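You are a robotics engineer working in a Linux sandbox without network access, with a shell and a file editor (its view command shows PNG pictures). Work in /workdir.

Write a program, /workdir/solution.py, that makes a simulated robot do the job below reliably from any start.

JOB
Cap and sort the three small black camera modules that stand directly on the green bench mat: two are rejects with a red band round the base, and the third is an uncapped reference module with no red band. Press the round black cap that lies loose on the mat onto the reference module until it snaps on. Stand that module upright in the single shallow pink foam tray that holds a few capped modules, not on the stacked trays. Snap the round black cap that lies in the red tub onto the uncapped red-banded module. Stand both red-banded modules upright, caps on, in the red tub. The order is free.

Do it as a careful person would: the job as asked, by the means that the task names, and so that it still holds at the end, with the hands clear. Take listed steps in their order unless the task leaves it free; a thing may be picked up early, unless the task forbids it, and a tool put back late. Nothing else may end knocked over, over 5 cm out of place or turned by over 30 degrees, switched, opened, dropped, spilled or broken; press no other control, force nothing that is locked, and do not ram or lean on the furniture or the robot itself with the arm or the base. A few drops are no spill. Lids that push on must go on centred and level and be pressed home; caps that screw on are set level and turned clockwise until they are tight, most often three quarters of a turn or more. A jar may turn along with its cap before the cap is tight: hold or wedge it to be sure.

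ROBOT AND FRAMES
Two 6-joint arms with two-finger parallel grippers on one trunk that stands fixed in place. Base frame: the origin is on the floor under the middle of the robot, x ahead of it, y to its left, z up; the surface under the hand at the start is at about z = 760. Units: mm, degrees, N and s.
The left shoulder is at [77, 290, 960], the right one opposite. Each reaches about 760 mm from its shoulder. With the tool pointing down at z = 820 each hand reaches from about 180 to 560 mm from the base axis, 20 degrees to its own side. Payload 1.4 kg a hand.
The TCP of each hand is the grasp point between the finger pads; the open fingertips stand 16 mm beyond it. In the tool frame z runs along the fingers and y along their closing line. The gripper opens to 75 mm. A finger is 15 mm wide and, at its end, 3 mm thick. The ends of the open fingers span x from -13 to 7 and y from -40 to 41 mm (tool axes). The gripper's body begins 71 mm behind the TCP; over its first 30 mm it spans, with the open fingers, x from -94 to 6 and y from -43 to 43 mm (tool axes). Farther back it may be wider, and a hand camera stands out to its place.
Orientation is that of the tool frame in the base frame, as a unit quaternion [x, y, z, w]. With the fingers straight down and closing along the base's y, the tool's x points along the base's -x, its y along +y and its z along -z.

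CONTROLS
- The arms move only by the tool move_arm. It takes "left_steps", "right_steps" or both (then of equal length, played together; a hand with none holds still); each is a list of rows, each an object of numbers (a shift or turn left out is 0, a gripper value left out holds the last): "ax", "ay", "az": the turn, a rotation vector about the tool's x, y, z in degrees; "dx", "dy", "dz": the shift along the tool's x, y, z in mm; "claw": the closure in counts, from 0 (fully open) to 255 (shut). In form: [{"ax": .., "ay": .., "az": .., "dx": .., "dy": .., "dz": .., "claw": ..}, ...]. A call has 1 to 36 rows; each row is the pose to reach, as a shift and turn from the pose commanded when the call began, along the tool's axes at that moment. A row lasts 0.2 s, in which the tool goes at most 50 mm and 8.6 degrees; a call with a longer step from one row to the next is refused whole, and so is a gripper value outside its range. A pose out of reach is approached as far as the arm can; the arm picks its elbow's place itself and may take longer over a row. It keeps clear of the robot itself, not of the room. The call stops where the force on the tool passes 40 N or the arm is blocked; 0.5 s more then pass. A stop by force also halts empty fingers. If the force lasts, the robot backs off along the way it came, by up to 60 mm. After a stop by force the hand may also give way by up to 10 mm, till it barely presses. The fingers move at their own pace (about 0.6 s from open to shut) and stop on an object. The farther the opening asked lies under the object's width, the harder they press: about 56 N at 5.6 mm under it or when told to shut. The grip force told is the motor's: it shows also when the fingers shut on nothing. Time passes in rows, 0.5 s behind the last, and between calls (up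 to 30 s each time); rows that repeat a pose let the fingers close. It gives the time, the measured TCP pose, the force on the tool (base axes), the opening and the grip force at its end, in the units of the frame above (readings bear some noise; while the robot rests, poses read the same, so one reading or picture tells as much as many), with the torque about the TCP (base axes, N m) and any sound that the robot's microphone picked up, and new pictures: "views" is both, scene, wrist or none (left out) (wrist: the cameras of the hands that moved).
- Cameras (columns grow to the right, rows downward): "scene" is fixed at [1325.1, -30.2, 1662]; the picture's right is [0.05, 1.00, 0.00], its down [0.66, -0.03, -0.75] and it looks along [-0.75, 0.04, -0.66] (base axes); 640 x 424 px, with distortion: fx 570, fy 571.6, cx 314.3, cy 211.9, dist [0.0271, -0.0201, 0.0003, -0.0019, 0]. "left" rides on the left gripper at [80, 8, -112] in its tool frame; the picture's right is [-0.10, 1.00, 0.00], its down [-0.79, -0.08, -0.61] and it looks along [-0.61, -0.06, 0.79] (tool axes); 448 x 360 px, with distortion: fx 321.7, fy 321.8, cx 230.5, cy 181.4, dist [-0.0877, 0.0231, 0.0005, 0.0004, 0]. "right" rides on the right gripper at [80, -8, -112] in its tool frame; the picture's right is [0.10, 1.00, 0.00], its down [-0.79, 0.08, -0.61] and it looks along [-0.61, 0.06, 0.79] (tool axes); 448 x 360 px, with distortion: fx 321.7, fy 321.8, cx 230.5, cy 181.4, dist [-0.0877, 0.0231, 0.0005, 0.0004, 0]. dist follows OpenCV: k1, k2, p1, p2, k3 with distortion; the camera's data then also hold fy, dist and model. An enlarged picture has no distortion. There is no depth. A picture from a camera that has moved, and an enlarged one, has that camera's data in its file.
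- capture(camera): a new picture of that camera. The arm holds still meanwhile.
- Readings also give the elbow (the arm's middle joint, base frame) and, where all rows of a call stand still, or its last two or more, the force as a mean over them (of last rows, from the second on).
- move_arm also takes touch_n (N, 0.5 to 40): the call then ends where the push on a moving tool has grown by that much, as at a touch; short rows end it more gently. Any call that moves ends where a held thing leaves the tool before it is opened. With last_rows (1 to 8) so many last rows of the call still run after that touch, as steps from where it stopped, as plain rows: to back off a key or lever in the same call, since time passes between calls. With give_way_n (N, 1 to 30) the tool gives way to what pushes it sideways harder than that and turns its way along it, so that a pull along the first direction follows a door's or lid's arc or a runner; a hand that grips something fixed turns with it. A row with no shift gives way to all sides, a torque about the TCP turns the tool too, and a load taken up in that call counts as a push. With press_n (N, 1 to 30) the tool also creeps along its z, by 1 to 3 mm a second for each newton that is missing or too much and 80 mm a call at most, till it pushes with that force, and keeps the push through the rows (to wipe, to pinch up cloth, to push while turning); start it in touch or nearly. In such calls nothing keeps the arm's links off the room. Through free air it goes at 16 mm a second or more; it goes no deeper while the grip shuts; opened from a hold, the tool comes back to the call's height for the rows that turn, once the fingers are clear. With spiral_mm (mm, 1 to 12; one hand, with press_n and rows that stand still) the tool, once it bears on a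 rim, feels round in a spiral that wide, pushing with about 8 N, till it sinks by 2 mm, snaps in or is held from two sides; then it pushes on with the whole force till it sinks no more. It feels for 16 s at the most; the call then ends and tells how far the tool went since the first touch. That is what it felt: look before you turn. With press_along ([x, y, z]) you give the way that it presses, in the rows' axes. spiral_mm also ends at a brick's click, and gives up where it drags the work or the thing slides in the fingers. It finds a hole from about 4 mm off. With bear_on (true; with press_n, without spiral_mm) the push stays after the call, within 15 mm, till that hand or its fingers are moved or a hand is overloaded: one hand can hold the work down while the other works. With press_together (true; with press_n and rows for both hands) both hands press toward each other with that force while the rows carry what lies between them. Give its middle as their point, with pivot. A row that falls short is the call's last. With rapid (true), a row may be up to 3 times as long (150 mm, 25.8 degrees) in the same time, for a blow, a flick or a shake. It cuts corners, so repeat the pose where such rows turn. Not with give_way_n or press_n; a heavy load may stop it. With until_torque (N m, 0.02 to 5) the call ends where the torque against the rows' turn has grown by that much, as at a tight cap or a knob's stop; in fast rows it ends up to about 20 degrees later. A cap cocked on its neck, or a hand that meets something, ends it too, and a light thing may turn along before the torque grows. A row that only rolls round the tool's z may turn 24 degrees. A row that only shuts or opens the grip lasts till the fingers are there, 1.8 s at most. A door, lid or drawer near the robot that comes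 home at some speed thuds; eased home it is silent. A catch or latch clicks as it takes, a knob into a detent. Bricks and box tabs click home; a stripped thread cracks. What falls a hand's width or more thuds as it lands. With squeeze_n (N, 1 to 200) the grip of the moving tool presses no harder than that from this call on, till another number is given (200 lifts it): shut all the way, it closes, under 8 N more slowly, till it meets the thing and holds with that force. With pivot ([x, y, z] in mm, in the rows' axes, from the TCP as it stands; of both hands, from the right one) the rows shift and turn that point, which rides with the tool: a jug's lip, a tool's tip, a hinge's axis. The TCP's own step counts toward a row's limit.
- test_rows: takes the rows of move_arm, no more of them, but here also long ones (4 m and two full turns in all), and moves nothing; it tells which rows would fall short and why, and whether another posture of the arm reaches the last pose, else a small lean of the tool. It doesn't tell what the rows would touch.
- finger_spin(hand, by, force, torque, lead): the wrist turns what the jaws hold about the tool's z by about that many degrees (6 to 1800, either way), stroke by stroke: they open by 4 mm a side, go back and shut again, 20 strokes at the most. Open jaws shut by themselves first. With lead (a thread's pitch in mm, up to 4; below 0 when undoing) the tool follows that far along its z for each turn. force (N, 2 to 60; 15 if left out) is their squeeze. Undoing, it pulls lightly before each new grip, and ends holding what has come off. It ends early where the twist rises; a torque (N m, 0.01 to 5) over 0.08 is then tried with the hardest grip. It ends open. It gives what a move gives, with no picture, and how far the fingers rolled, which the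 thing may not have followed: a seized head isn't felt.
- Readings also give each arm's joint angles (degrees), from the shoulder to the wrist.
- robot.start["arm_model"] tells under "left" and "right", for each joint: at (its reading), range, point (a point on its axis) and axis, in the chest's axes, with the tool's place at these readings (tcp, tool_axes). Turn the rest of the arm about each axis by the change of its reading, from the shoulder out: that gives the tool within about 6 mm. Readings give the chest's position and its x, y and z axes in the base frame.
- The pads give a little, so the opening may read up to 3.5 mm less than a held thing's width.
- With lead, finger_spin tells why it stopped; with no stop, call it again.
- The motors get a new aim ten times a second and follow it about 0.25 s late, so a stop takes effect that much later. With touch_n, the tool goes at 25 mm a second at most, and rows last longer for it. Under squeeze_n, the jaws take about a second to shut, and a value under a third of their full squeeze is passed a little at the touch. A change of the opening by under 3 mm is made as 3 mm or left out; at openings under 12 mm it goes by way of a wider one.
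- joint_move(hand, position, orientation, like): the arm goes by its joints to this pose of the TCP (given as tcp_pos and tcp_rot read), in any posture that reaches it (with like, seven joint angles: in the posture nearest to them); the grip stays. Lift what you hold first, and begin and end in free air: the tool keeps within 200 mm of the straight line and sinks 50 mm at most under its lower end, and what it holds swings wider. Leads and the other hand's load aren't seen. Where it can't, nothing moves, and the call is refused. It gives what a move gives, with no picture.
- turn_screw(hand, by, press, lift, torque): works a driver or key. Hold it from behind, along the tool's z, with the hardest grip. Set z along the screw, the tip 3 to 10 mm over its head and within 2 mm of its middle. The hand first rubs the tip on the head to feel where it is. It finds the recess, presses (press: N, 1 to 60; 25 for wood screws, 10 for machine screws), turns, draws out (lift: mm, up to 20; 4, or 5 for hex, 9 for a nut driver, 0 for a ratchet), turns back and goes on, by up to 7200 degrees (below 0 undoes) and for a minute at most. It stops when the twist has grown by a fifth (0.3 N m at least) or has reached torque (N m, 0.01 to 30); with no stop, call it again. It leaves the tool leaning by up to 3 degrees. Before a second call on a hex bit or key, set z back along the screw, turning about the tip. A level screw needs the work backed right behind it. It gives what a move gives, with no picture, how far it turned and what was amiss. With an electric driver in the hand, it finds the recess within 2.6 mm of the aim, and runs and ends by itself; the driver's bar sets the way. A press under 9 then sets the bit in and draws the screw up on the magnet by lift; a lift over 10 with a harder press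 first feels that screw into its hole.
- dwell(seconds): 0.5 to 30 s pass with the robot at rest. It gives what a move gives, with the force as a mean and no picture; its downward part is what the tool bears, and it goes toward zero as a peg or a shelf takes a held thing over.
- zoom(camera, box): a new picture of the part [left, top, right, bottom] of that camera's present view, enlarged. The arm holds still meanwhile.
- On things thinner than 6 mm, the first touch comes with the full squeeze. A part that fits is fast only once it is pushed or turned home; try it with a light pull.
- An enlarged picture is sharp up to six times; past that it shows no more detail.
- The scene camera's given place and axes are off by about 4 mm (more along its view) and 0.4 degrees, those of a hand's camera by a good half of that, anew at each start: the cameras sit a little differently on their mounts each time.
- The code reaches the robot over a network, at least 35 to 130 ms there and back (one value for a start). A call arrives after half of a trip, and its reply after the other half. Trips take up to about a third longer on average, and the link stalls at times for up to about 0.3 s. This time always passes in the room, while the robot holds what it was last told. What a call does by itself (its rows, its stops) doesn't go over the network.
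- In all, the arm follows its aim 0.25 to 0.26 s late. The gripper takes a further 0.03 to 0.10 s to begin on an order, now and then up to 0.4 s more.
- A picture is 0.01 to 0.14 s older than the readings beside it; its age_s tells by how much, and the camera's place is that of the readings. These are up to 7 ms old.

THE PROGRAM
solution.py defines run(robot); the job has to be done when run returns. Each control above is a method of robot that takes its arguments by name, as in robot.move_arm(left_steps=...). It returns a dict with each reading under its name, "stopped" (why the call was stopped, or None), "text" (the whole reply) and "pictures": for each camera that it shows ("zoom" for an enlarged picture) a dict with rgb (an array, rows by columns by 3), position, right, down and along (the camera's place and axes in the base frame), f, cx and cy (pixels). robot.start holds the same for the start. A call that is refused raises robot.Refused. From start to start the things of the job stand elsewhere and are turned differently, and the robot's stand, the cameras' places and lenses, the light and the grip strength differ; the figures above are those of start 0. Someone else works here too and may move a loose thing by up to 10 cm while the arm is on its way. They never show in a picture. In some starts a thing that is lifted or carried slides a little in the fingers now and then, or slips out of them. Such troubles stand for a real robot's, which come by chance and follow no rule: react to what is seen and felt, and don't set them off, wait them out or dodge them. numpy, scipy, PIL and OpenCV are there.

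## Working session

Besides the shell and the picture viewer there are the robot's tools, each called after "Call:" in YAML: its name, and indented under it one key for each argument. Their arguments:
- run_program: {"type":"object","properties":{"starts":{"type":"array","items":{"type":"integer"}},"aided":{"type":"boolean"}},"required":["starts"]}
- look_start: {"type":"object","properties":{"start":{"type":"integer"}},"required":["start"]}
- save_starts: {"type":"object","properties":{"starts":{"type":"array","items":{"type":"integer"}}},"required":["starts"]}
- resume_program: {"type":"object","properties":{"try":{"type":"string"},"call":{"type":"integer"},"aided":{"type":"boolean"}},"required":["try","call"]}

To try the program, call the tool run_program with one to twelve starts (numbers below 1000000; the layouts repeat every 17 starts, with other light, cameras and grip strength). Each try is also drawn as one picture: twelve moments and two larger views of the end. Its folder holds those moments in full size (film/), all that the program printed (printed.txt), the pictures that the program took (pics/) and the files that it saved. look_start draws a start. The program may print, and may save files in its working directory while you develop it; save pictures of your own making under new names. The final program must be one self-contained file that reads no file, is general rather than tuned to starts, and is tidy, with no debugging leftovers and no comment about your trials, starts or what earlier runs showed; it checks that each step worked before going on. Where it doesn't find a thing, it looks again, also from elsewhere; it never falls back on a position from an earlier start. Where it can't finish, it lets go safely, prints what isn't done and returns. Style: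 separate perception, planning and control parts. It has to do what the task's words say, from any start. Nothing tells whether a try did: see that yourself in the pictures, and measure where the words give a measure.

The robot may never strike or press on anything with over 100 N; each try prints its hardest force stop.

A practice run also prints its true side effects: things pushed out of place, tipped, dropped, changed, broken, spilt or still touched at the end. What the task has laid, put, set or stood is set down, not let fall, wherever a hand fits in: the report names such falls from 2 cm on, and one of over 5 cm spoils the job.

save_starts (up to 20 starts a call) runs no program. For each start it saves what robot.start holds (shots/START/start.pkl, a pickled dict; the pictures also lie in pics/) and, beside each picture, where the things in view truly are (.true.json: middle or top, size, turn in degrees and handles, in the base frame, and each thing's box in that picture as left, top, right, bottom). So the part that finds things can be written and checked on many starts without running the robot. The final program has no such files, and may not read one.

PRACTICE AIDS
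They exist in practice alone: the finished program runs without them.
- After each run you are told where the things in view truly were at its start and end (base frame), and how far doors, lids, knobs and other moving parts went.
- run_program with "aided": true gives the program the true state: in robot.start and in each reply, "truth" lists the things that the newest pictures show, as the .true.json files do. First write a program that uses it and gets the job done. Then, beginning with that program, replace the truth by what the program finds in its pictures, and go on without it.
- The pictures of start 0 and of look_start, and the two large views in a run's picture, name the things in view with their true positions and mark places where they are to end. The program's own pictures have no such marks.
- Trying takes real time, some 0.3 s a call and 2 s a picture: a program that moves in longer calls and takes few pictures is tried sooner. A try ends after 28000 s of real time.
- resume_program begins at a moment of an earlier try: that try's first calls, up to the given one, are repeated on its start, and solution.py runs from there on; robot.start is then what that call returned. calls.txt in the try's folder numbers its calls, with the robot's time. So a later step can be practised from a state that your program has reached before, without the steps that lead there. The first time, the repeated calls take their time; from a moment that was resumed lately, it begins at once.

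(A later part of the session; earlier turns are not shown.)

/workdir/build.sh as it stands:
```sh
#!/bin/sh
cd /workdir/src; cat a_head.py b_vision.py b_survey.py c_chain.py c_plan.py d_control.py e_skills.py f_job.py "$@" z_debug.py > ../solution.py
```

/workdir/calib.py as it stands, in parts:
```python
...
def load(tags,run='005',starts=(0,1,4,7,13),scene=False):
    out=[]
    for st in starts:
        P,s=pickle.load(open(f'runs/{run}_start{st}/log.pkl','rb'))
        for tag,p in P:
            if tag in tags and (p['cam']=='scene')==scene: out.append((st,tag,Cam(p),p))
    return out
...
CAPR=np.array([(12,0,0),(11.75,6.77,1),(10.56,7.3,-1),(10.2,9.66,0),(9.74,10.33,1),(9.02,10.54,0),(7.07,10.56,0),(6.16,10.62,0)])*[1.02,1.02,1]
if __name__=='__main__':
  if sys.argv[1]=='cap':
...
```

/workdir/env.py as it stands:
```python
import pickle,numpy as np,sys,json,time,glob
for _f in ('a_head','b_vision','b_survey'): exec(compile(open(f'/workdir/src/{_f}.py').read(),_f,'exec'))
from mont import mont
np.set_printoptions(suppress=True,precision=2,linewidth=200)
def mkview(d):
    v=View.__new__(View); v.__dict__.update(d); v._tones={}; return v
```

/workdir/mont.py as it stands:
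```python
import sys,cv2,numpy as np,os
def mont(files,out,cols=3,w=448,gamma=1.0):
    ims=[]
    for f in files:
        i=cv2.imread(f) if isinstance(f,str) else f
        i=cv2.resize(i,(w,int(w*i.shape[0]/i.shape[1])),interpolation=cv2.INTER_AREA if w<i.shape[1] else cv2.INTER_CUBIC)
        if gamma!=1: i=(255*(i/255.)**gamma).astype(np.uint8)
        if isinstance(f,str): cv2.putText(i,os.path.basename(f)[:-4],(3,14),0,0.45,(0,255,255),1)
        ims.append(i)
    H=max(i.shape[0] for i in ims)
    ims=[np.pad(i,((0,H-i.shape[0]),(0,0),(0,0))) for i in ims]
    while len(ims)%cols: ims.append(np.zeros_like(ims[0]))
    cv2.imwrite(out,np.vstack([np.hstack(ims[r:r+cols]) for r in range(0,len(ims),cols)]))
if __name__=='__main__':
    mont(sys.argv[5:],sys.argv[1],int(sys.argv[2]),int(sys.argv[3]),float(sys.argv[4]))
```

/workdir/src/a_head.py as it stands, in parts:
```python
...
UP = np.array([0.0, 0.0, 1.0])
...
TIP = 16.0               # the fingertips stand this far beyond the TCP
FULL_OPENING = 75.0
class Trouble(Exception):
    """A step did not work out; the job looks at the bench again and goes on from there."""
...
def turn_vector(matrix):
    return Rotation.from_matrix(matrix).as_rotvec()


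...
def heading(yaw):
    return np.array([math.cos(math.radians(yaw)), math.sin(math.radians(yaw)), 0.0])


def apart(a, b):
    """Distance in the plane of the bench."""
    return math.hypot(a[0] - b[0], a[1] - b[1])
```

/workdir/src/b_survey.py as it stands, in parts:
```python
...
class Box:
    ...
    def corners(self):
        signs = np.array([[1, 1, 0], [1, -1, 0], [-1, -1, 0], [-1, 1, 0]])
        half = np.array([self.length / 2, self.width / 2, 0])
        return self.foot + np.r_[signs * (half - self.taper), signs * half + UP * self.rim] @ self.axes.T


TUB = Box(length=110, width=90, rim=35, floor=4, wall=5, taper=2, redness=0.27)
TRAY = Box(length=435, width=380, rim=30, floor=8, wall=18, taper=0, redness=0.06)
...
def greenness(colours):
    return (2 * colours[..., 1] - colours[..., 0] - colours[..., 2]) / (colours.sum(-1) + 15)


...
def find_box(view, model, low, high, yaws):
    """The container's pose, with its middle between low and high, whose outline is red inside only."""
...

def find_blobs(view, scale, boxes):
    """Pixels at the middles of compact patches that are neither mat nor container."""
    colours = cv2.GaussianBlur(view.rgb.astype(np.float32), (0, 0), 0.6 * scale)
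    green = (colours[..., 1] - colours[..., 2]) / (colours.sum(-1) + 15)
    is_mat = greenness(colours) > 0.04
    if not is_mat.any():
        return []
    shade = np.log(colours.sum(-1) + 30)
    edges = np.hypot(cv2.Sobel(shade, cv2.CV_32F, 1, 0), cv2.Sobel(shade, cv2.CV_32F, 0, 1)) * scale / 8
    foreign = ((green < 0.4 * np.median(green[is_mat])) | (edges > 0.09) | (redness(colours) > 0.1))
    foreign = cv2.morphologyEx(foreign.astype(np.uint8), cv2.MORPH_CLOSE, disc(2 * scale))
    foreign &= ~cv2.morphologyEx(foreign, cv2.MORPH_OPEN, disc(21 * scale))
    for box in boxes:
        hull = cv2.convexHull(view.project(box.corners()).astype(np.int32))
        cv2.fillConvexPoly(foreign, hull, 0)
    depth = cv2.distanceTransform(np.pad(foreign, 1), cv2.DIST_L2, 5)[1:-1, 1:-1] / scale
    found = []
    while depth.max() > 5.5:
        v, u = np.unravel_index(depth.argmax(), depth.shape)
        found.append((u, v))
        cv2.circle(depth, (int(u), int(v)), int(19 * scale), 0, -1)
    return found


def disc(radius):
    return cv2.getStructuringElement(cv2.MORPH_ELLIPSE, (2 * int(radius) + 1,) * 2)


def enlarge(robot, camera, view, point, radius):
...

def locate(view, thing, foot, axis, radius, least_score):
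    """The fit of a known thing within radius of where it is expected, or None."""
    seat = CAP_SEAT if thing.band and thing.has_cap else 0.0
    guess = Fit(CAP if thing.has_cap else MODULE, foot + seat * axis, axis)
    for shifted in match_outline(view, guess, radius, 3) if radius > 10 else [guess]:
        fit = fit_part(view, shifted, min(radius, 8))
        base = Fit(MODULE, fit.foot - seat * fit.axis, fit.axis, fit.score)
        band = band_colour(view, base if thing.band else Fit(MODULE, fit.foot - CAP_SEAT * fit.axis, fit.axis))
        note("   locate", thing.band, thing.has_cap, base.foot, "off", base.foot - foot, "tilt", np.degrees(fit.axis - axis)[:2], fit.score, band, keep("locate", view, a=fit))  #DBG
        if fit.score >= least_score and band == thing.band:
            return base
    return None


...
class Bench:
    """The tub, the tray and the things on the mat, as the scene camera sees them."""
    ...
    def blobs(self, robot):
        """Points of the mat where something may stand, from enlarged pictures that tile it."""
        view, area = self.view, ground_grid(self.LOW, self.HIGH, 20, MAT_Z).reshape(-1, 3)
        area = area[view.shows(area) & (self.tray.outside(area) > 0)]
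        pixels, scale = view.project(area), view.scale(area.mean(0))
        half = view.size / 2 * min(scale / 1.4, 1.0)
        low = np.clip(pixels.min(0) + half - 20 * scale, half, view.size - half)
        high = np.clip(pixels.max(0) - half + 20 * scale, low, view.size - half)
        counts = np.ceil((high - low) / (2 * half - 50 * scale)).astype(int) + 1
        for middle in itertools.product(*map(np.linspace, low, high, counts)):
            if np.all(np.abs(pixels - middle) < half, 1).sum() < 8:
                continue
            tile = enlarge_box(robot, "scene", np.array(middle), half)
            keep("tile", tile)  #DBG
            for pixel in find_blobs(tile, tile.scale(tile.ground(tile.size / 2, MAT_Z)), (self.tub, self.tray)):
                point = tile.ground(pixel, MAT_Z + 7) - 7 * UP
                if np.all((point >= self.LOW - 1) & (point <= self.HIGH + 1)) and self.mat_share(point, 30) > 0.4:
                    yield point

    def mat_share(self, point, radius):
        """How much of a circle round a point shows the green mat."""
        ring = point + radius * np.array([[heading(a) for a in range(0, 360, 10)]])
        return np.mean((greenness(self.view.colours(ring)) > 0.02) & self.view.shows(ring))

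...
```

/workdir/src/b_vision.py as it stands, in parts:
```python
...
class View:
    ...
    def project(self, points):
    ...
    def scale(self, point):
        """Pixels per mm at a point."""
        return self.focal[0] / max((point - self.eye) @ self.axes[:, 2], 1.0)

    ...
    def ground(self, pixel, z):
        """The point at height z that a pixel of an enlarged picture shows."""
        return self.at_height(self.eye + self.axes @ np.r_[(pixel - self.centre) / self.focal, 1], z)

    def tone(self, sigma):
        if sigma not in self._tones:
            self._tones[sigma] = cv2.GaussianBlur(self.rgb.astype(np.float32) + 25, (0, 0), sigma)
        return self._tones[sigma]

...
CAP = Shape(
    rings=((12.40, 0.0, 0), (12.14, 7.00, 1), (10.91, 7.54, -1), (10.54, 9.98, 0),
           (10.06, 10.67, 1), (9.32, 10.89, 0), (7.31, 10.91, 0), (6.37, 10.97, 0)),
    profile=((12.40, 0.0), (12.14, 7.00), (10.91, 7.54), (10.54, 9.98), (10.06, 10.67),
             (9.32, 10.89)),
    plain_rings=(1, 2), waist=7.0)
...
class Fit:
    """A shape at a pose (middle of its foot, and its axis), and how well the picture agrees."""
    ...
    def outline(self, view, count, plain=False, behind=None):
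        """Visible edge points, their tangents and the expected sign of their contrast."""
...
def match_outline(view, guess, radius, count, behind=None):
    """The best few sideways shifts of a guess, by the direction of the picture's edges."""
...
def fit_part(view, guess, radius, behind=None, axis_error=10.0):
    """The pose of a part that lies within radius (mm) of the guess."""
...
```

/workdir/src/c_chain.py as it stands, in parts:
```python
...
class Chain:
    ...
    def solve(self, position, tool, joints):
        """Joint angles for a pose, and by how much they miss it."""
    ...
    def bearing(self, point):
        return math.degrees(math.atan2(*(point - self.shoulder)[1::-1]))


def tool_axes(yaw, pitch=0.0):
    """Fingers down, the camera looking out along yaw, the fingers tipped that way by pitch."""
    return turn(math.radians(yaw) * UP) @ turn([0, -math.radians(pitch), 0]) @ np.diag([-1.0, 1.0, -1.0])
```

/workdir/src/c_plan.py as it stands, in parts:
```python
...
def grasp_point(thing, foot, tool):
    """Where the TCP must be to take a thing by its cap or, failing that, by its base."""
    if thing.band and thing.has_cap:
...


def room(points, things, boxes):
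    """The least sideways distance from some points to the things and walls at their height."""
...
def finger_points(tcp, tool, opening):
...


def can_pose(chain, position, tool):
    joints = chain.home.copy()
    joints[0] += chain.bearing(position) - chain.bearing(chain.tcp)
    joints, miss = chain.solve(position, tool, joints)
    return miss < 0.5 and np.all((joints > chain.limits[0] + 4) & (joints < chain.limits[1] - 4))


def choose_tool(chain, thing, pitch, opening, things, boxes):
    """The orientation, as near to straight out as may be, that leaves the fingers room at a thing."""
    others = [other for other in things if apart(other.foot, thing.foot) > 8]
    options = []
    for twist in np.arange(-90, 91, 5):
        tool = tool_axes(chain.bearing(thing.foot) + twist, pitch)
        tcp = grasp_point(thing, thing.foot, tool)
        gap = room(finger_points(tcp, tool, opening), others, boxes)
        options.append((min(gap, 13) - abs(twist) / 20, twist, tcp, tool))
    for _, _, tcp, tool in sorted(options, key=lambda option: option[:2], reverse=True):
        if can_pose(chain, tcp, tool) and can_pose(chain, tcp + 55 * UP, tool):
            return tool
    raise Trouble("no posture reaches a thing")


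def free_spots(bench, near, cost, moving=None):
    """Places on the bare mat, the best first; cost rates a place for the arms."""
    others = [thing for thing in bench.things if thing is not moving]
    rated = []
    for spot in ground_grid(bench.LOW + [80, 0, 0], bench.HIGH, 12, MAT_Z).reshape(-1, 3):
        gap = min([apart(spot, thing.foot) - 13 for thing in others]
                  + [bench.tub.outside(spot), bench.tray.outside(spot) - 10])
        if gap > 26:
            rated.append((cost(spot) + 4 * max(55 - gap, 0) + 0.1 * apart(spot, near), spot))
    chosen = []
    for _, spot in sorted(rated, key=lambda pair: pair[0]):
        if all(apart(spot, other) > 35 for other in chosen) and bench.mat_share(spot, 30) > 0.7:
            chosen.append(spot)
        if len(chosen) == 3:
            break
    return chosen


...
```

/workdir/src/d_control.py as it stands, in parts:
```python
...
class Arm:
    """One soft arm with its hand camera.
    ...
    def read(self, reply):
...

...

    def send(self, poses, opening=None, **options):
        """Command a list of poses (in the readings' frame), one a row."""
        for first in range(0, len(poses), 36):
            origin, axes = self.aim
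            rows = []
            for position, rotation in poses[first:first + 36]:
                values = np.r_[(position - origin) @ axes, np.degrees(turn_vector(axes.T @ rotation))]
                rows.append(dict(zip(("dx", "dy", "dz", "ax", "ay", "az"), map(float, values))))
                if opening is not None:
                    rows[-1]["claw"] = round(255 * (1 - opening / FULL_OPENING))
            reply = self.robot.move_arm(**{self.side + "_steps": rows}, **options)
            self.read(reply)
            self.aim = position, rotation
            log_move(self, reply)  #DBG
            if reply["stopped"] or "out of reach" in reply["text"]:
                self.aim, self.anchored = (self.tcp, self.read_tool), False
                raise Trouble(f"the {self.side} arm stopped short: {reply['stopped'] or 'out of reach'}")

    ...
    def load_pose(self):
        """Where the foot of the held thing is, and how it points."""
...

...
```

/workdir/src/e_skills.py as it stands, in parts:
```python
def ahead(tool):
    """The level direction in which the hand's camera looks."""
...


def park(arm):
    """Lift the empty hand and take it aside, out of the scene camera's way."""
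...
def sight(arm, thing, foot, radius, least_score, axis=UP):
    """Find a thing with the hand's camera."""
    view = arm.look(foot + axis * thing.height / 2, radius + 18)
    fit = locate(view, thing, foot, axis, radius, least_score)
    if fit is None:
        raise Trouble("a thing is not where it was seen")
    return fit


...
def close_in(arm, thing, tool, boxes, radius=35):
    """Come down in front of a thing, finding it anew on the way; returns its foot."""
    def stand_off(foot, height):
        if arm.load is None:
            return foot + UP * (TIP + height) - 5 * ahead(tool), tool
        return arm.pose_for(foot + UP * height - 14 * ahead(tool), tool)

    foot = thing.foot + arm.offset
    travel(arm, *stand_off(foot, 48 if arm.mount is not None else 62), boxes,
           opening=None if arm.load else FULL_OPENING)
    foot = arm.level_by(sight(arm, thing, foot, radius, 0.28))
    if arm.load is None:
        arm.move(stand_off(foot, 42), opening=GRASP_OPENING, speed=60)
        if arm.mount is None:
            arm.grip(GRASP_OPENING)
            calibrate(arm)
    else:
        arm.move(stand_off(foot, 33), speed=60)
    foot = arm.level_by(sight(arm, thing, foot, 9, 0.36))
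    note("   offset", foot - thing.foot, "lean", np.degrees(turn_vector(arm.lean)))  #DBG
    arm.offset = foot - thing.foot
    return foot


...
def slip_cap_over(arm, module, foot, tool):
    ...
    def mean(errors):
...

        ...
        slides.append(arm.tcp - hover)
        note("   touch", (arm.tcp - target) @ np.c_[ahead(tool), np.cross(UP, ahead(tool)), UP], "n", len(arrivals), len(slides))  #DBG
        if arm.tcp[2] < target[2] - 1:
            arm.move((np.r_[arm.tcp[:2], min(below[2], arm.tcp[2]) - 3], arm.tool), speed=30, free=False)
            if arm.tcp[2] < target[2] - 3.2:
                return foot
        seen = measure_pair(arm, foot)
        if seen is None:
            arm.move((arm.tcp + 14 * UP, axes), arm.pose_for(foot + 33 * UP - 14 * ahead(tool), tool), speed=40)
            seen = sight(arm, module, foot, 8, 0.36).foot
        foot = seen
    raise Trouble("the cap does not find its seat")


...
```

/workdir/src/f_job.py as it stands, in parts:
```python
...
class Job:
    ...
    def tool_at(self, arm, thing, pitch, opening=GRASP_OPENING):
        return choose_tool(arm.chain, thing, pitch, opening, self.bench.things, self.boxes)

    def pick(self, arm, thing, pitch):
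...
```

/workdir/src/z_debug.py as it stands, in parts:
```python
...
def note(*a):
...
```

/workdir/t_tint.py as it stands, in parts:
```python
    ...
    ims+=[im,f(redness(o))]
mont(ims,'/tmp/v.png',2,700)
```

```bash
cd /workdir && sed -i 's/    joints\[0\] += chain.bearing(position) - chain.bearing(chain.tcp)/    joints[0] += chain.axes[0, 2] * (chain.bearing(position) - chain.bearing(chain.tcp))/' src/c_plan.py && ./build.sh
```

```text
(no output)
```

Call:
run_program:
  starts: [0]
  aided: true

```text
start 0: the program ran to its end; ended at 116 s after 158 calls; force stops 0; side effects: none; picture: runs/008_start0/film.png
truly, at the start (base frame, mm): reference module middle [267.0, 84.0, 770.0], turned 11.0 degrees; foam work tray top [650.0, 99.0, 768.0], turned -90.0 degrees; red-banded reject module middle [376.0, -73.0, 770.0], turned -65.0 degrees; reject tub top [305.0, -185.0, 763.0], turned -81.0 degrees; red-banded reject module middle [300.0, -100.0, 770.0], turned -90.0 degrees; round cap middle [305.0, -185.0, 770.0], turned -81.0 degrees; reject tub middle [305.0, -185.0, 777.0], turned -81.0 degrees; round cap middle [360.0, 150.0, 766.0], turned -90.0 degrees; round cap middle [300.0, -100.0, 777.0], turned -90.0 degrees; round cap middle [507.0, -51.0, 785.0], turned 80.0 degrees; camera module middle [507.0, -51.0, 778.0], turned 80.0 degrees; round cap middle [539.0, -53.0, 785.0], turned -140.0 degrees; round cap middle [514.0, -16.0, 785.0], turned -150.0 degrees; camera module middle [539.0, -53.0, 778.0], turned -140.0 degrees; camera module middle [514.0, -16.0, 778.0], turned -150.0 degrees; round cap middle [548.0, -8.0, 785.0], turned -145.0 degrees
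truly, at the end (base frame, mm): reference module middle [267.0, 84.0, 770.0], turned 11.0 degrees; foam work tray top [650.0, 99.0, 768.0], turned -90.0 degrees; red-banded reject module middle [376.0, -73.0, 770.0], turned -65.0 degrees; reject tub top [305.0, -185.0, 763.0], turned -81.0 degrees; red-banded reject module middle [300.0, -100.0, 770.0], turned -90.0 degrees; round cap middle [218.0, 33.0, 766.0], turned -123.0 degrees; round cap middle [300.0, -100.0, 777.0], turned -90.0 degrees; round cap middle [305.0, -185.0, 770.0], turned -81.0 degrees; reject tub middle [305.0, -185.0, 777.0], turned -81.0 degrees; round cap middle [514.0, -16.0, 785.0], turned -150.0 degrees; camera module middle [514.0, -16.0, 778.0], turned -150.0 degrees; round cap middle [507.0, -51.0, 785.0], turned 80.0 degrees; camera module middle [507.0, -51.0, 778.0], turned 80.0 degrees; round cap middle [548.0, -8.0, 785.0], turned -145.0 degrees; round cap middle [539.0, -53.0, 785.0], turned -140.0 degrees; camera module middle [548.0, -8.0, 778.0], turned -145.0 degrees
Setback: a thing is not where it was seen
Setback: a thing is not where it was seen
Setback: the left arm stopped short: out of reach
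Setback: the left arm stopped short: out of reach
Not done.
```

```bash
cd /workdir; grep -v "^    mv" runs/008_start0/dbg.txt | cut -c1-220 | head -150
```

```text
   ident [ 301.05 -106.88  760.  ] 0.36 0.38 None red 4
   ident [382.53 -81.13 760.  ] 0.18 0.26 red None 5
   ident [ 482.68 -254.64  760.  ] 0.09 0.1 None None 6
   ident [ 467.47 -315.05  760.  ] 0.11 0.1 None None 7
   ident [ 494.35 -319.88  760.  ] 0.11 0.1 None None 8
   ident [ 476.58 -272.02  760.  ] 0.09 0.09 None None 9
   ident [ 469.22 -296.77  760.  ] 0.12 0.12 None None 10
   ident [ 152.16 -111.65  760.  ] 0.11 0.13 None None 11
   ident [151.95 -89.14 760.  ] 0.13 0.16 None None 12
   ident [ 455.1  -253.88  760.  ] 0.13 0.1 None None 13
   ident [ 150.95 -164.41  760.  ] 0.11 0.13 None None 14
   ident [271.81  75.39 760.  ] 0.19 0.29 white None 17
   ident [364.67 140.99 760.  ] 0.4 0.36 None None 18
   ident [ 150.41 -229.56  760.  ] 0.13 0.14 None None 19
   ident [ 148.81 -209.58  760.  ] 0.13 0.15 None None 20
   ident [152.2  106.36 760.  ] 0.12 0.11 None None 23
   ident [152.3  217.99 760.  ] 0.11 0.13 None None 24
survey [ 306.5 -192.5  760. ] 8.75 0.55 [674.5  87.5 760. ] -0.3 0.55 [([300.0, -106.0], 'red', True, True), ([375.0, -79.0], 'red', False, True), ([483.0, -255.0], None, True, False), ([467.0, -315.0], None, True, False
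   locate None True [357.45 149.99 763.62] off [-3.72  8.34  3.62] tilt [1.47 0.25] 0.43 None 27
   fingers [ 0.93  1.33 -2.9 ] 0.88 30
   locate None True [359.95 150.2  760.66] off [ 0.6  -0.12 -3.04] tilt [ 0.16 -0.2 ] 0.57 None 31
   offset [-1.04  8.33  0.68] lean [ 0.05 -1.62  0.  ]
   locate None True [359.6  148.68 760.18] off [-0.52 -1.3  -0.5 ] tilt [-0.19 -0.04] 0.6 None 33
   grasp miss [1.32 0.57 0.28]
   locate None True [359.41 149.53 789.22] off [ 0.67 -0.21  0.45] tilt [0.1  0.21] 0.62 None 36
   hold [-2.01  0.13 15.96] [ 0. -0. -1.] 24.6
   locate white False [272.27  74.95 777.13] off [ 5.28 -9.74 16.45] tilt [ 0.58 -5.16] 0.25 None 39
   locate white False [272.27  74.95 777.13] off [ 5.28 -9.74 16.45] tilt [ 0.58 -5.16] 0.25 None 40
   locate white False [271.36  73.73 776.22] off [  4.38 -10.96  15.54] tilt [ 4.82 -2.57] 0.24 white 41
SETBACK a thing is not where it was seen
   bare [218.96  32.33 760.68] 172 0.99 43
   locate None True [218.05  33.33 801.61] off [-0.8   0.14 -0.02] tilt [-0.08  0.1 ] 0.58 None 44
   hold [-1.49 -0.49 15.98] [ 0.01 -0.   -1.  ] 24.6
   locate None True [218.38  33.37 771.64] off [ 0.28  0.28 -0.06] tilt [ 0.   -0.08] 0.57 None 46
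   hold [-1.38 -0.11 16.04] [ 0. -0. -1.] 24.6
   down at [-0.    0.53  1.36] [-0.04 -0.26]
   locate None True [218.98  33.73 763.43] off [0.03 0.87 1.39] tilt [-0.04 -0.28] 0.6 None 51
   ident [ 301.05 -106.88  760.  ] 0.37 0.38 None red 55
   ident [377.6  -79.79 760.  ] 0.21 0.29 red None 56
   ident [ 482.68 -254.64  760.  ] 0.1 0.11 None None 57
   ident [ 467.47 -315.05  760.  ] 0.08 0.11 None None 58
   ident [ 494.31 -320.52  760.  ] 0.11 0.11 None None 59
   ident [ 467.37 -298.32  760.  ] 0.1 0.12 None None 60
   ident [ 476.58 -272.02  760.  ] 0.09 0.09 None None 61
   ident [152.06 -86.81 760.  ] 0.12 0.14 None None 62
   ident [ 152.13 -112.43  760.  ] 0.11 0.16 None None 63
   ident [ 455.1  -253.88  760.  ] 0.11 0.1 None None 64
   ident [ 148.82 -209.43  760.  ] 0.11 0.17 None None 65
   ident [ 149.   -232.61  760.  ] 0.13 0.14 None None 66
   ident [271.81  75.39 760.  ] 0.21 0.32 white None 69
   ident [227.58  24.65 760.  ] 0.38 0.35 None None 70
   ident [152.09  76.83 760.  ] 0.1 0.14 None None 71
   ident [ 149.51 -167.73  760.  ] 0.11 0.1 None None 72
   ident [152.41 193.   760.  ] 0.1 0.12 None None 73
   ident [150.16  36.02 760.  ] 0.14 0.16 None None 76
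   ident [155.84 265.52 760.  ] 0.1 0.11 None None 77
survey [ 305.5 -190.5  760. ] 7.81 0.55 [674.5  87.5 760. ] 0.0 0.56 [([300.0, -106.0], 'red', True, True), ([375.0, -80.0], 'red', False, True), ([483.0, -255.0], None, True, False), ([467.0, -315.0], None, True, False)
   locate None True [219.09  33.79 763.14] off [-3.36 -1.34  2.46] tilt [-0.26 -0.36] 0.4 None 80
   locate None True [219.27  33.85 763.06] off [ 0.46  0.45 -0.11] tilt [ 0.23 -0.04] 0.55 None 82
   offset [-4.    7.01  3.07] lean [-0.35 -1.59  0.01]
   locate None True [219.98  33.71 762.56] off [ 0.48 -0.11 -0.51] tilt [-0.02  0.2 ] 0.55 None 84
   grasp miss [ 2.59 -0.06  0.26]
   locate None True [218.87  32.88 762.66] off [-1.11 -0.83  0.1 ] tilt [-0.15  0.11] 0.57 None 86
   grasp miss [-2.06 -0.04 -0.04]
   locate None True [219.6   32.6  791.22] off [-0.55 -0.52  0.06] tilt [-0.06  0.07] 0.59 None 89
   hold [ 1.86 -0.74 16.68] [ 0.01  0.   -1.  ] 24.6
   locate white False [268.47  76.94 775.79] off [ 4.57 -6.32 12.71] tilt [-4.47  0.01] 0.23 None 92
   locate white False [268.47  76.94 775.79] off [ 4.58 -6.32 12.72] tilt [-4.54  0.01] 0.23 None 93
   locate white False [269.22  77.03 775.23] off [ 5.33 -6.23 12.16] tilt [-0.15  4.01] 0.23 None 94
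SETBACK a thing is not where it was seen
   bare [216.    31.01 763.07] 172 0.9 96
   locate None True [215.53  32.72 800.39] off [ 0.65  0.31 -0.36] tilt [-0.15 -0.08] 0.58 None 97
   hold [ 1.79 -0.02 17.04] [ 0.01 -0.   -1.  ] 24.6
   locate None True [214.97  32.09 774.9 ] off [-0.43 -0.04  0.53] tilt [0.12 0.05] 0.54 None 99
   hold [ 1.98 -0.42 16.51] [ 0.01 -0.   -1.  ] 24.6
   down at [ 0.34  0.8  -0.57] [ 0.17 -0.09]
   locate None True [215.98  32.6  763.53] off [-0.36  0.79  1.02] tilt [ 0.09 -0.04] 0.58 None 104
   ident [ 301.09 -106.16  760.  ] 0.37 0.38 None red 108
   ident [383.56 -80.44 760.  ] 0.16 0.28 red None 109
   ident [ 482.68 -254.64  760.  ] 0.1 0.11 None None 110
   ident [ 467.5 -314.4  760. ] 0.12 0.1 None None 111
   ident [ 494.31 -320.52  760.  ] 0.12 0.1 None None 112
   ident [ 476.58 -272.02  760.  ] 0.11 0.09 None None 113
   ident [ 469.25 -296.12  760.  ] 0.1 0.12 None None 114
   ident [ 152.09 -113.2   760.  ] 0.12 0.12 None None 115
   ident [ 455.1  -253.88  760.  ] 0.1 0.09 None None 116
   ident [151.77 -93.02 760.  ] 0.1 0.16 None None 117
   ident [ 150.14 -154.37  760.  ] 0.09 0.11 None None 118
   ident [ 540.64 -364.18  760.  ] 0.05 0.07 red white 120
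   ident [271.81  75.39 760.  ] 0.2 0.3 white None 122
   ident [224.01  24.83 760.  ] 0.39 0.37 None None 123
   ident [155.93 322.36 760.  ] 0.11 0.12 None None 126
   ident [151.9  236.97 760.  ] 0.11 0.14 None None 127
   ident [151.26 196.07 760.  ] 0.11 0.1 None None 128
   ident [148.91  36.87 760.  ] 0.14 0.16 None None 129
survey [ 306.5 -193.5  760. ] 7.58 0.55 [675.5  86.5 760. ] 0.0 0.55 [([300.0, -106.0], 'red', True, True), ([375.0, -80.0], 'red', False, True), ([483.0, -255.0], None, True, False), ([468.0, -314.0], None, True, False)
   locate None True [215.73  32.51 763.07] off [-0.43 -0.26 -0.  ] tilt [-0.22  0.14] 0.39 None 132
   !! 97.5 ["left hand out of reach, approached as far as the arm can: row 1 (row 1: the arm would meet the robot's body; short by 3.0 mm and 0.0 degrees)"] None
SETBACK the left arm stopped short: out of reach
   ident [ 301.05 -106.88  760.  ] 0.37 0.39 None red 138
   ident [377.6  -79.79 760.  ] 0.17 0.29 red None 139
   ident [ 482.68 -254.64  760.  ] 0.09 0.12 None None 140
   ident [ 467.47 -315.05  760.  ] 0.11 0.1 None None 141
   ident [ 494.31 -320.52  760.  ] 0.09 0.09 None None 142
   ident [ 478.02 -278.89  760.  ] 0.1 0.09 None None 143
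   ident [ 469.22 -296.77  760.  ] 0.09 0.12 None None 144
   ident [ 151.83 -118.64  760.  ] 0.1 0.11 None None 145
   ident [ 455.1  -253.88  760.  ] 0.1 0.1 None None 146
   ident [151.95 -89.14 760.  ] 0.14 0.17 None None 147
   ident [ 149.74 -162.92  760.  ] 0.1 0.11 None None 148
   ident [ 149.18 -228.73  760.  ] 0.11 0.13 None None 149
   ident [271.81  75.39 760.  ] 0.19 0.31 white None 152
   ident [224.01  24.83 760.  ] 0.39 0.36 None None 153
   ident [150.84 104.91 760.  ] 0.12 0.12 None None 156
survey [ 306.5 -192.5  760. ] 9.92 0.55 [674.5  86.5 760. ] -0.3 0.55 [([300.0, -106.0], 'red', True, True), ([375.0, -80.0], 'red', False, True), ([483.0, -255.0], None, True, False), ([467.0, -315.0], None, True, False
   locate None True [215.77  32.48 763.02] off [-0.4  -0.29 -0.06] tilt [0.01 0.09] 0.41 None 159
   !! 116.2 ["left hand out of reach, approached as far as the arm can: row 1 (row 1: the arm would meet the robot's body; short by 5.0 mm and 0.0 degrees)"] None
SETBACK the left arm stopped short: out of reach
```

```bash
cd /workdir && cat > showrec.py <<'EOF'
exec(open('/workdir/env.py').read())
def show(run, ids, out, cols=3, w=600, draw=True, gamma=0.7):
    ims=[]; cache={}
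    for i in ids:
        r=run
        if isinstance(i,tuple): r,i=i
        R=cache.setdefault(r,None) or pickle.load(open(f'{r}/rec.pkl','rb')); cache[r]=R
        _,tag,d,kw=R[i]; v=mkview(d); im=cv2.resize(v.rgb[...,::-1].copy(),None,fx=2,fy=2,interpolation=cv2.INTER_CUBIC)
        if draw:
            for k,f in kw.items():
                pts=None
                if isinstance(f,dict) and 'shape' in f: pts=Fit(globals()[f['shape']],f['foot'],f['axis']).outline(v,40)[0]
                elif k=='box': pts=np.concatenate([np.linspace(f[4+j],f[4+(j+1)%4],40) for j in range(4)])
                elif k=='spot': pts=f+15*np.array([heading(a) for a in range(0,360,10)])
                if pts is not None and len(pts):
                    for p in v.project(pts): cv2.circle(im,(int(round(p[0]*2+.5)),int(round(p[1]*2+.5))),2,(0,255,255) if k!='b' else (255,128,0),-1)
        cv2.putText(im,f'{r.split("/")[-1]} {i} {tag}',(5,30),0,1,(255,255,255),2); ims.append(im)
    mont(ims,out,cols,w,gamma)
if __name__=='__main__':
    ids=[(glob.glob('runs/*_start'+x.split(':')[0])and sorted(glob.glob('runs/*_start'+x.split(':')[0]))[-1],int(x.split(':')[1])) if ':' in x else int(x) for x in sys.argv[2].split(',')]
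    cols=int(sys.argv[3]) if len(sys.argv)>3 else 3
    show(sys.argv[1],ids,'/tmp/v.png',cols=cols,w=min(600,1600//cols),draw=len(sys.argv)<=4)
EOF
python showrec.py runs/008_start0 39,92,3,6,11,120 3
```

```text
(no output)
```

View /tmp/v.png

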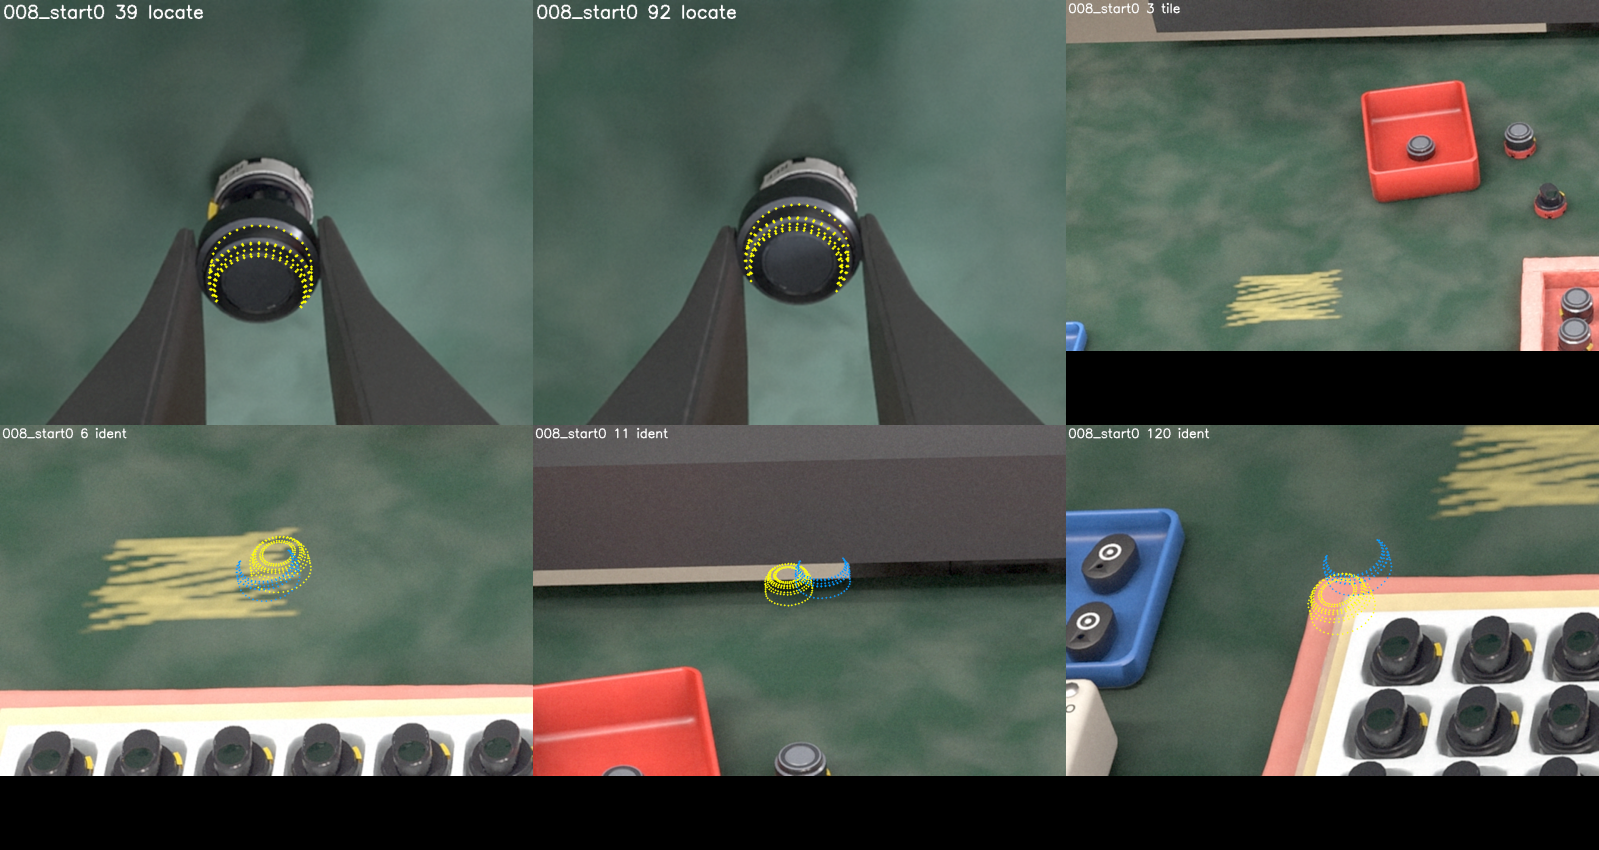

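```bash
cd /workdir && cat > src/x_map.py <<'EOF'
def run(robot):
    L, R = Arm(robot, "left"), Arm(robot, "right")
    park(R)
    def ok(arm, *poses):
        o, ax = arm.aim; rows = []
        for p, t in poses:
            rows.append(dict(zip(("dx", "dy", "dz", "ax", "ay", "az"), map(float, np.r_[(p - o) @ ax, np.degrees(turn_vector(ax.T @ t))]))))
        return robot.test_rows(**{arm.side + "_steps": rows})["text"]
    note(ok(L, (np.array([300, 100, 800.]), tool_axes(0))))
    for pitch, twists in ((0, (0, 45, -45, 80, -80)), (-10, (0,)), (30, (0,))):
      for twist in twists:
        for z in (777, 830) if twist == 0 else (777,):
          out = []
          for y in (-100, 0, 100, 200, 300):
            lo, hi, why = 130., 450., ""
            for _ in range(6):
                x = (lo + hi) / 2 if _ else 290.; p = np.array([x, y, z * 1.]); t = tool_axes(L.chain.bearing(p) + twist, pitch)
                r = ok(L, (p + [40, 0, 80], t), (p, t))
                if "short" in r and "body" not in r and x > 280: why = "?"; hi = x
                elif "short" in r: lo = x; why = "b" if "body" in r else "j"
                else: hi = x
            out.append(f"{hi:.0f}{why}")
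          note("pitch", pitch, "twist", twist, "z", z, out)
EOF
./build.sh x_map.py
```

```text
(no output)
```

Call:
run_program:
  starts: [0]
  aided: true

```text
start 0: the program ran to its end; ended at 43 s after 302 calls; force stops 0; side effects: none; picture: runs/009_start0/film.png
truly, at the start (base frame, mm): reference module middle [267.0, 84.0, 770.0], turned 11.0 degrees; foam work tray top [650.0, 99.0, 768.0], turned -90.0 degrees; red-banded reject module middle [376.0, -73.0, 770.0], turned -65.0 degrees; reject tub top [305.0, -185.0, 763.0], turned -81.0 degrees; red-banded reject module middle [300.0, -100.0, 770.0], turned -90.0 degrees; round cap middle [305.0, -185.0, 770.0], turned -81.0 degrees; reject tub middle [305.0, -185.0, 777.0], turned -81.0 degrees; round cap middle [360.0, 150.0, 766.0], turned -90.0 degrees; round cap middle [300.0, -100.0, 777.0], turned -90.0 degrees; round cap middle [507.0, -51.0, 785.0], turned 80.0 degrees; camera module middle [507.0, -51.0, 778.0], turned 80.0 degrees; round cap middle [539.0, -53.0, 785.0], turned -140.0 degrees; round cap middle [514.0, -16.0, 785.0], turned -150.0 degrees; camera module middle [539.0, -53.0, 778.0], turned -140.0 degrees; camera module middle [514.0, -16.0, 778.0], turned -150.0 degrees; round cap middle [548.0, -8.0, 785.0], turned -145.0 degrees
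truly, at the end (base frame, mm): reference module middle [267.0, 84.0, 770.0], turned 11.0 degrees; foam work tray top [650.0, 99.0, 768.0], turned -90.0 degrees; red-banded reject module middle [376.0, -73.0, 770.0], turned -65.0 degrees; reject tub top [305.0, -185.0, 763.0], turned -81.0 degrees; red-banded reject module middle [300.0, -100.0, 770.0], turned -90.0 degrees; round cap middle [360.0, 150.0, 766.0], turned -90.0 degrees; round cap middle [305.0, -185.0, 770.0], turned -81.0 degrees; reject tub middle [305.0, -185.0, 777.0], turned -81.0 degrees; round cap middle [300.0, -100.0, 777.0], turned -90.0 degrees; round cap middle [514.0, -16.0, 785.0], turned -150.0 degrees; camera module middle [514.0, -16.0, 778.0], turned -150.0 degrees; round cap middle [507.0, -51.0, 785.0], turned 80.0 degrees; camera module middle [507.0, -51.0, 778.0], turned 80.0 degrees; round cap middle [548.0, -8.0, 785.0], turned -145.0 degrees; camera module middle [548.0, -8.0, 778.0], turned -145.0 degrees; round cap middle [539.0, -53.0, 785.0], turned -140.0 degrees
```

```bash
cd /workdir && cat runs/009_start0/dbg.txt | cut -c1-220
```

```text
    mv r 2.4 [ 229.9 -330.1  930. ] err [-1.2 -1.3 -1.3] [-0.3 -0.1  0.2] F [3.3 2.1 1.2] w 75.0
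every row is in reach
pitch 0 twist 0 z 777 ['225b', '225b', '220b', '205b', '210b']
pitch 0 twist 0 z 830 ['285?', '215b', '210b', '200b', '230b']
pitch 0 twist 45 z 777 ['200b', '195b', '185b', '180b', '215b']
pitch 0 twist -45 z 777 ['255b', '250b', '235b', '230b', '215b']
pitch 0 twist 80 z 777 ['180b', '185b', '195b', '215b', '230b']
pitch 0 twist -80 z 777 ['275b', '275b', '265b', '255b', '230b']
pitch -10 twist 0 z 777 ['285?', '220b', '215b', '200b', '195b']
pitch -10 twist 0 z 830 ['285?', '210b', '205b', '195b', '210b']
pitch 30 twist 0 z 777 ['240b', '245b', '275b', '305b', '315b']
pitch 30 twist 0 z 830 ['225b', '225b', '220b', '230b', '255b']
```

```bash
cd /workdir && python - <<'EOF'
import re
def sub(f,a,b,n=1):
    s=open(f).read(); assert a in s,(f,a); open(f,'w').write(s.replace(a,b) if n==0 else s.replace(a,b,n))
f='src/b_survey.py'
s=open(f).read()
a=s.index("def find_blobs"); b=s.index("def disc")
s=s[:a]+'''def find_blobs(view, scale, boxes):
    """Pixels at the middles of compact patches that are not green, and have mat round them."""
    colours = cv2.GaussianBlur(view.rgb.astype(np.float32), (0, 0), scale)
    green = greenness(colours)
    if not (green > 0.04).any():
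        return []
    foreign = (green < 0.3 * np.median(green[green > 0.04])).astype(np.uint8)
    foreign = cv2.morphologyEx(foreign, cv2.MORPH_CLOSE, disc(3 * scale))
    shade = np.log(view.tone(0.8).sum(-1))
    edges = np.hypot(cv2.Sobel(shade, cv2.CV_32F, 1, 0), cv2.Sobel(shade, cv2.CV_32F, 0, 1)) / 8
    open_bench = np.ones_like(foreign)
    for box in boxes:
        cv2.fillConvexPoly(open_bench, cv2.convexHull(view.project(box.corners()).astype(np.int32)), 0)
    open_bench = cv2.erode(open_bench, disc(2 * scale))
    depth = cv2.distanceTransform(np.pad(foreign & open_bench, 1), cv2.DIST_L2, 5)[1:-1, 1:-1] / scale
    rows, columns = np.indices(depth.shape)
    found = []
    while depth.max() > 5.5:
        v, u = np.unravel_index(depth.argmax(), depth.shape)
        distance = np.hypot(rows - v, columns - u) / scale
        ring = (np.abs(distance - 27) < 5) & (open_bench > 0)
        if ring.any() and foreign[ring].mean() < 0.33 and np.quantile(edges[distance < 13], 0.85) > 0.06:
            found.append((u, v))
        depth[distance < max(19, depth[v, u])] = 0
    return found


'''+s[b:]
open(f,'w').write(s)
sub(f," and self.mat_share(point, 30) > 0.4:",":")
sub(f,"def locate(view, thing, foot, axis, radius, least_score):","def locate(view, thing, foot, axis, radius, least_score, behind=None):")
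sub(f,"match_outline(view, guess, radius, 3) if","match_outline(view, guess, radius, 3, behind) if")
sub(f,"fit_part(view, shifted, min(radius, 8))","fit_part(view, shifted, min(radius, 8), behind)")
f='src/e_skills.py'
sub(f,"""    fit = locate(view, thing, foot, axis, radius, least_score)
""","""    in_front = None if arm.load in (None, thing) else Fit(CAP, *arm.load_pose())
    fit = locate(view, thing, foot, axis, radius, least_score, in_front)
""")
sub(f,"foot + UP * height - 14 * ahead(tool)","foot + UP * height + 11 * ahead(tool)")
sub(f,"foot + 33 * UP - 14 * ahead(tool)","foot + 33 * UP + 11 * ahead(tool)")
sub(f,"UP * (TIP + height) - 5 * ahead(tool)","UP * (TIP + height)")
sub(f,"Come down in front of a thing","Come down over a thing")
f='src/c_plan.py'
sub(f,"bench.LOW + [80, 0, 0]","bench.LOW + [125, 0, 0]")
s=open(f).read()
a=s.index("def can_pose"); b=s.index("def free_spots")
s=s[:a]+'''def can_pose(chain, position, tool):
    """Whether the joints reach a pose without coming near their ends."""
    joints = chain.home.copy()
    joints[0] += chain.axes[0, 2] * (chain.bearing(position) - chain.bearing(chain.tcp))
    joints, miss = chain.solve(position, tool, joints)
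    return miss < 0.5 and np.all((joints > chain.limits[0] + 4) & (joints < chain.limits[1] - 4))


def grasp_options(chain, thing, pitch, opening, things, boxes):
    """Poses of the hand at a thing: first those straight out that leave the fingers room."""
    others = [other for other in things if apart(other.foot, thing.foot) > 8]
    options = []
    for twist in np.arange(-90, 91, 7.5):
        tool = tool_axes(chain.bearing(thing.foot) + twist, pitch)
        tcp = grasp_point(thing, thing.foot, tool)
        gap = room(finger_points(tcp, tool, opening), others, boxes)
        options.append((min(gap, 13) - abs(twist) / 20, tcp, tool))
    return [(tcp, tool) for _, tcp, tool in sorted(options, key=lambda option: -option[0])
            if can_pose(chain, tcp, tool) and can_pose(chain, tcp + 55 * UP, tool)]


'''+s[b:]
open(f,'w').write(s)
f='src/d_control.py'
sub(f,'''    def send(self, poses''','''    def row(self, position, rotation):
        """A pose (in the readings' frame) as a shift and turn from the commanded one."""
        origin, axes = self.aim
        values = np.r_[(position - origin) @ axes, np.degrees(turn_vector(axes.T @ rotation))]
        return dict(zip(("dx", "dy", "dz", "ax", "ay", "az"), map(float, values)))

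    def keeps_clear(self, position, tool):
        """Whether the hand can come down to a pose, with some way to spare from the robot's body."""
        rows = [self.row(position + shift, self.lean.T @ tool) for shift in ([50, 0, 70], [-14, 0, -6])]
        return "the arm would meet" not in self.robot.test_rows(**{self.side + "_steps": rows})["text"]

    def send(self, poses''')
sub(f,'''            origin, axes = self.aim
            rows = []
            for position, rotation in poses[first:first + 36]:
                values = np.r_[(position - origin) @ axes, np.degrees(turn_vector(axes.T @ rotation))]
                rows.append(dict(zip(("dx", "dy", "dz", "ax", "ay", "az"), map(float, values))))
                if opening is not None:
                    rows[-1]["claw"] = round(255 * (1 - opening / FULL_OPENING))
''','''            claw = {} if opening is None else {"claw": round(255 * (1 - opening / FULL_OPENING))}
            rows = [{**self.row(*pose), **claw} for pose in poses[first:first + 36]]
''')
sub(f,"            self.aim = position, rotation\n","            self.aim = poses[first + len(rows) - 1]\n")
f='src/f_job.py'
sub(f,"""        return choose_tool(arm.chain, thing, pitch, opening, self.bench.things, self.boxes)
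""","""        for tcp, tool in grasp_options(arm.chain, thing, pitch, opening, self.bench.things, self.boxes):
            if arm.keeps_clear(tcp + arm.offset, tool):
                return tool
        raise Trouble(f"no posture of the {arm.side} arm reaches a thing")
""")
EOF
./build.sh; cat > t_blob.py <<'EOF'
exec(open('env.py').read())
for run in sys.argv[1:]:
  R=pickle.load(open(run+'/rec.pkl','rb')); out=[]
  for i,r in enumerate(R):
    if r[0]=='view' and r[1]=='scene':
        if out: print(run,out)
        out=[]; v=mkview(r[2])
        tub=find_box(v,TUB,Bench.LOW,Bench.HIGH,np.arange(0,180,15)); tray=find_box(v,TRAY,Bench.LOW+[350,120,0],Bench.HIGH+[320,0,0],np.arange(-18,19,3))
    if r[0]=='view' and r[1]=='tile':
        t=mkview(r[2]); out+=[(i,*t.ground(np.array(p),767)[:2].round().astype(int).tolist()) for p in find_blobs(t,t.scale(t.ground(t.size/2,760)),(tub,tray))]
  print(run,out)
EOF
python t_blob.py runs/008_start0
```

```text
runs/008_start0 [(3, 303, -107), (3, 382, -83), (3, 507, -437), (15, 303, -107), (15, 380, -81), (15, 508, -437), (15, 531, -434), (16, 302, -108), (16, 126, 183), (16, 364, 141), (16, 273, 76), (16, 382, -83), (21, 303, -107), (21, 364, 142), (21, 273, 75), (21, 383, -83), (22, 434, 351), (22, 364, 141), (22, 273, 76), (22, 407, 363), (22, 131, 410), (22, 132, 431), (22, 484, 345), (25, 435, 351), (25, 364, 141), (25, 273, 75), (25, 408, 363), (25, 486, 345)]
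runs/008_start0 [(54, 302, -108), (54, 380, -81), (54, 507, -437), (67, 303, -108), (67, 383, -83), (67, 508, -437), (67, 532, -434), (68, 303, -107), (68, 380, -82), (68, 273, 75), (68, 226, 26), (74, 303, -107), (74, 273, 75), (74, 383, -83), (74, 226, 27), (75, 434, 351), (75, 273, 76), (75, 408, 362), (75, 225, 25), (75, 131, 413), (75, 484, 345), (75, 130, 435), (78, 435, 351), (78, 273, 75), (78, 226, 27), (78, 408, 363), (78, 486, 345)]
runs/008_start0 [(107, 303, -107), (107, 380, -81), (107, 508, -437), (119, 303, -107), (119, 383, -83), (119, 508, -437), (119, 532, -434), (121, 303, -108), (121, 380, -81), (121, 125, 178), (121, 273, 75), (121, 223, 25), (124, 303, -108), (124, 273, 75), (124, 384, -83), (124, 222, 25), (125, 434, 351), (125, 273, 76), (125, 223, 25), (125, 408, 362), (125, 131, 411), (125, 132, 432), (125, 484, 345), (130, 435, 351), (130, 273, 76), (130, 222, 25), (130, 408, 362), (130, 486, 345)]
runs/008_start0 [(137, 303, -107), (137, 380, -81), (137, 507, -437), (150, 303, -107), (150, 383, -83), (150, 508, -437), (150, 532, -434), (151, 303, -108), (151, 126, 181), (151, 273, 75), (151, 382, -83), (151, 223, 26), (154, 303, -107), (154, 273, 75), (154, 384, -83), (154, 223, 24), (155, 434, 351), (155, 273, 75), (155, 223, 25), (155, 408, 362), (155, 132, 422), (155, 484, 345), (157, 435, 351), (157, 273, 76), (157, 222, 25), (157, 408, 363), (157, 486, 345)]
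```

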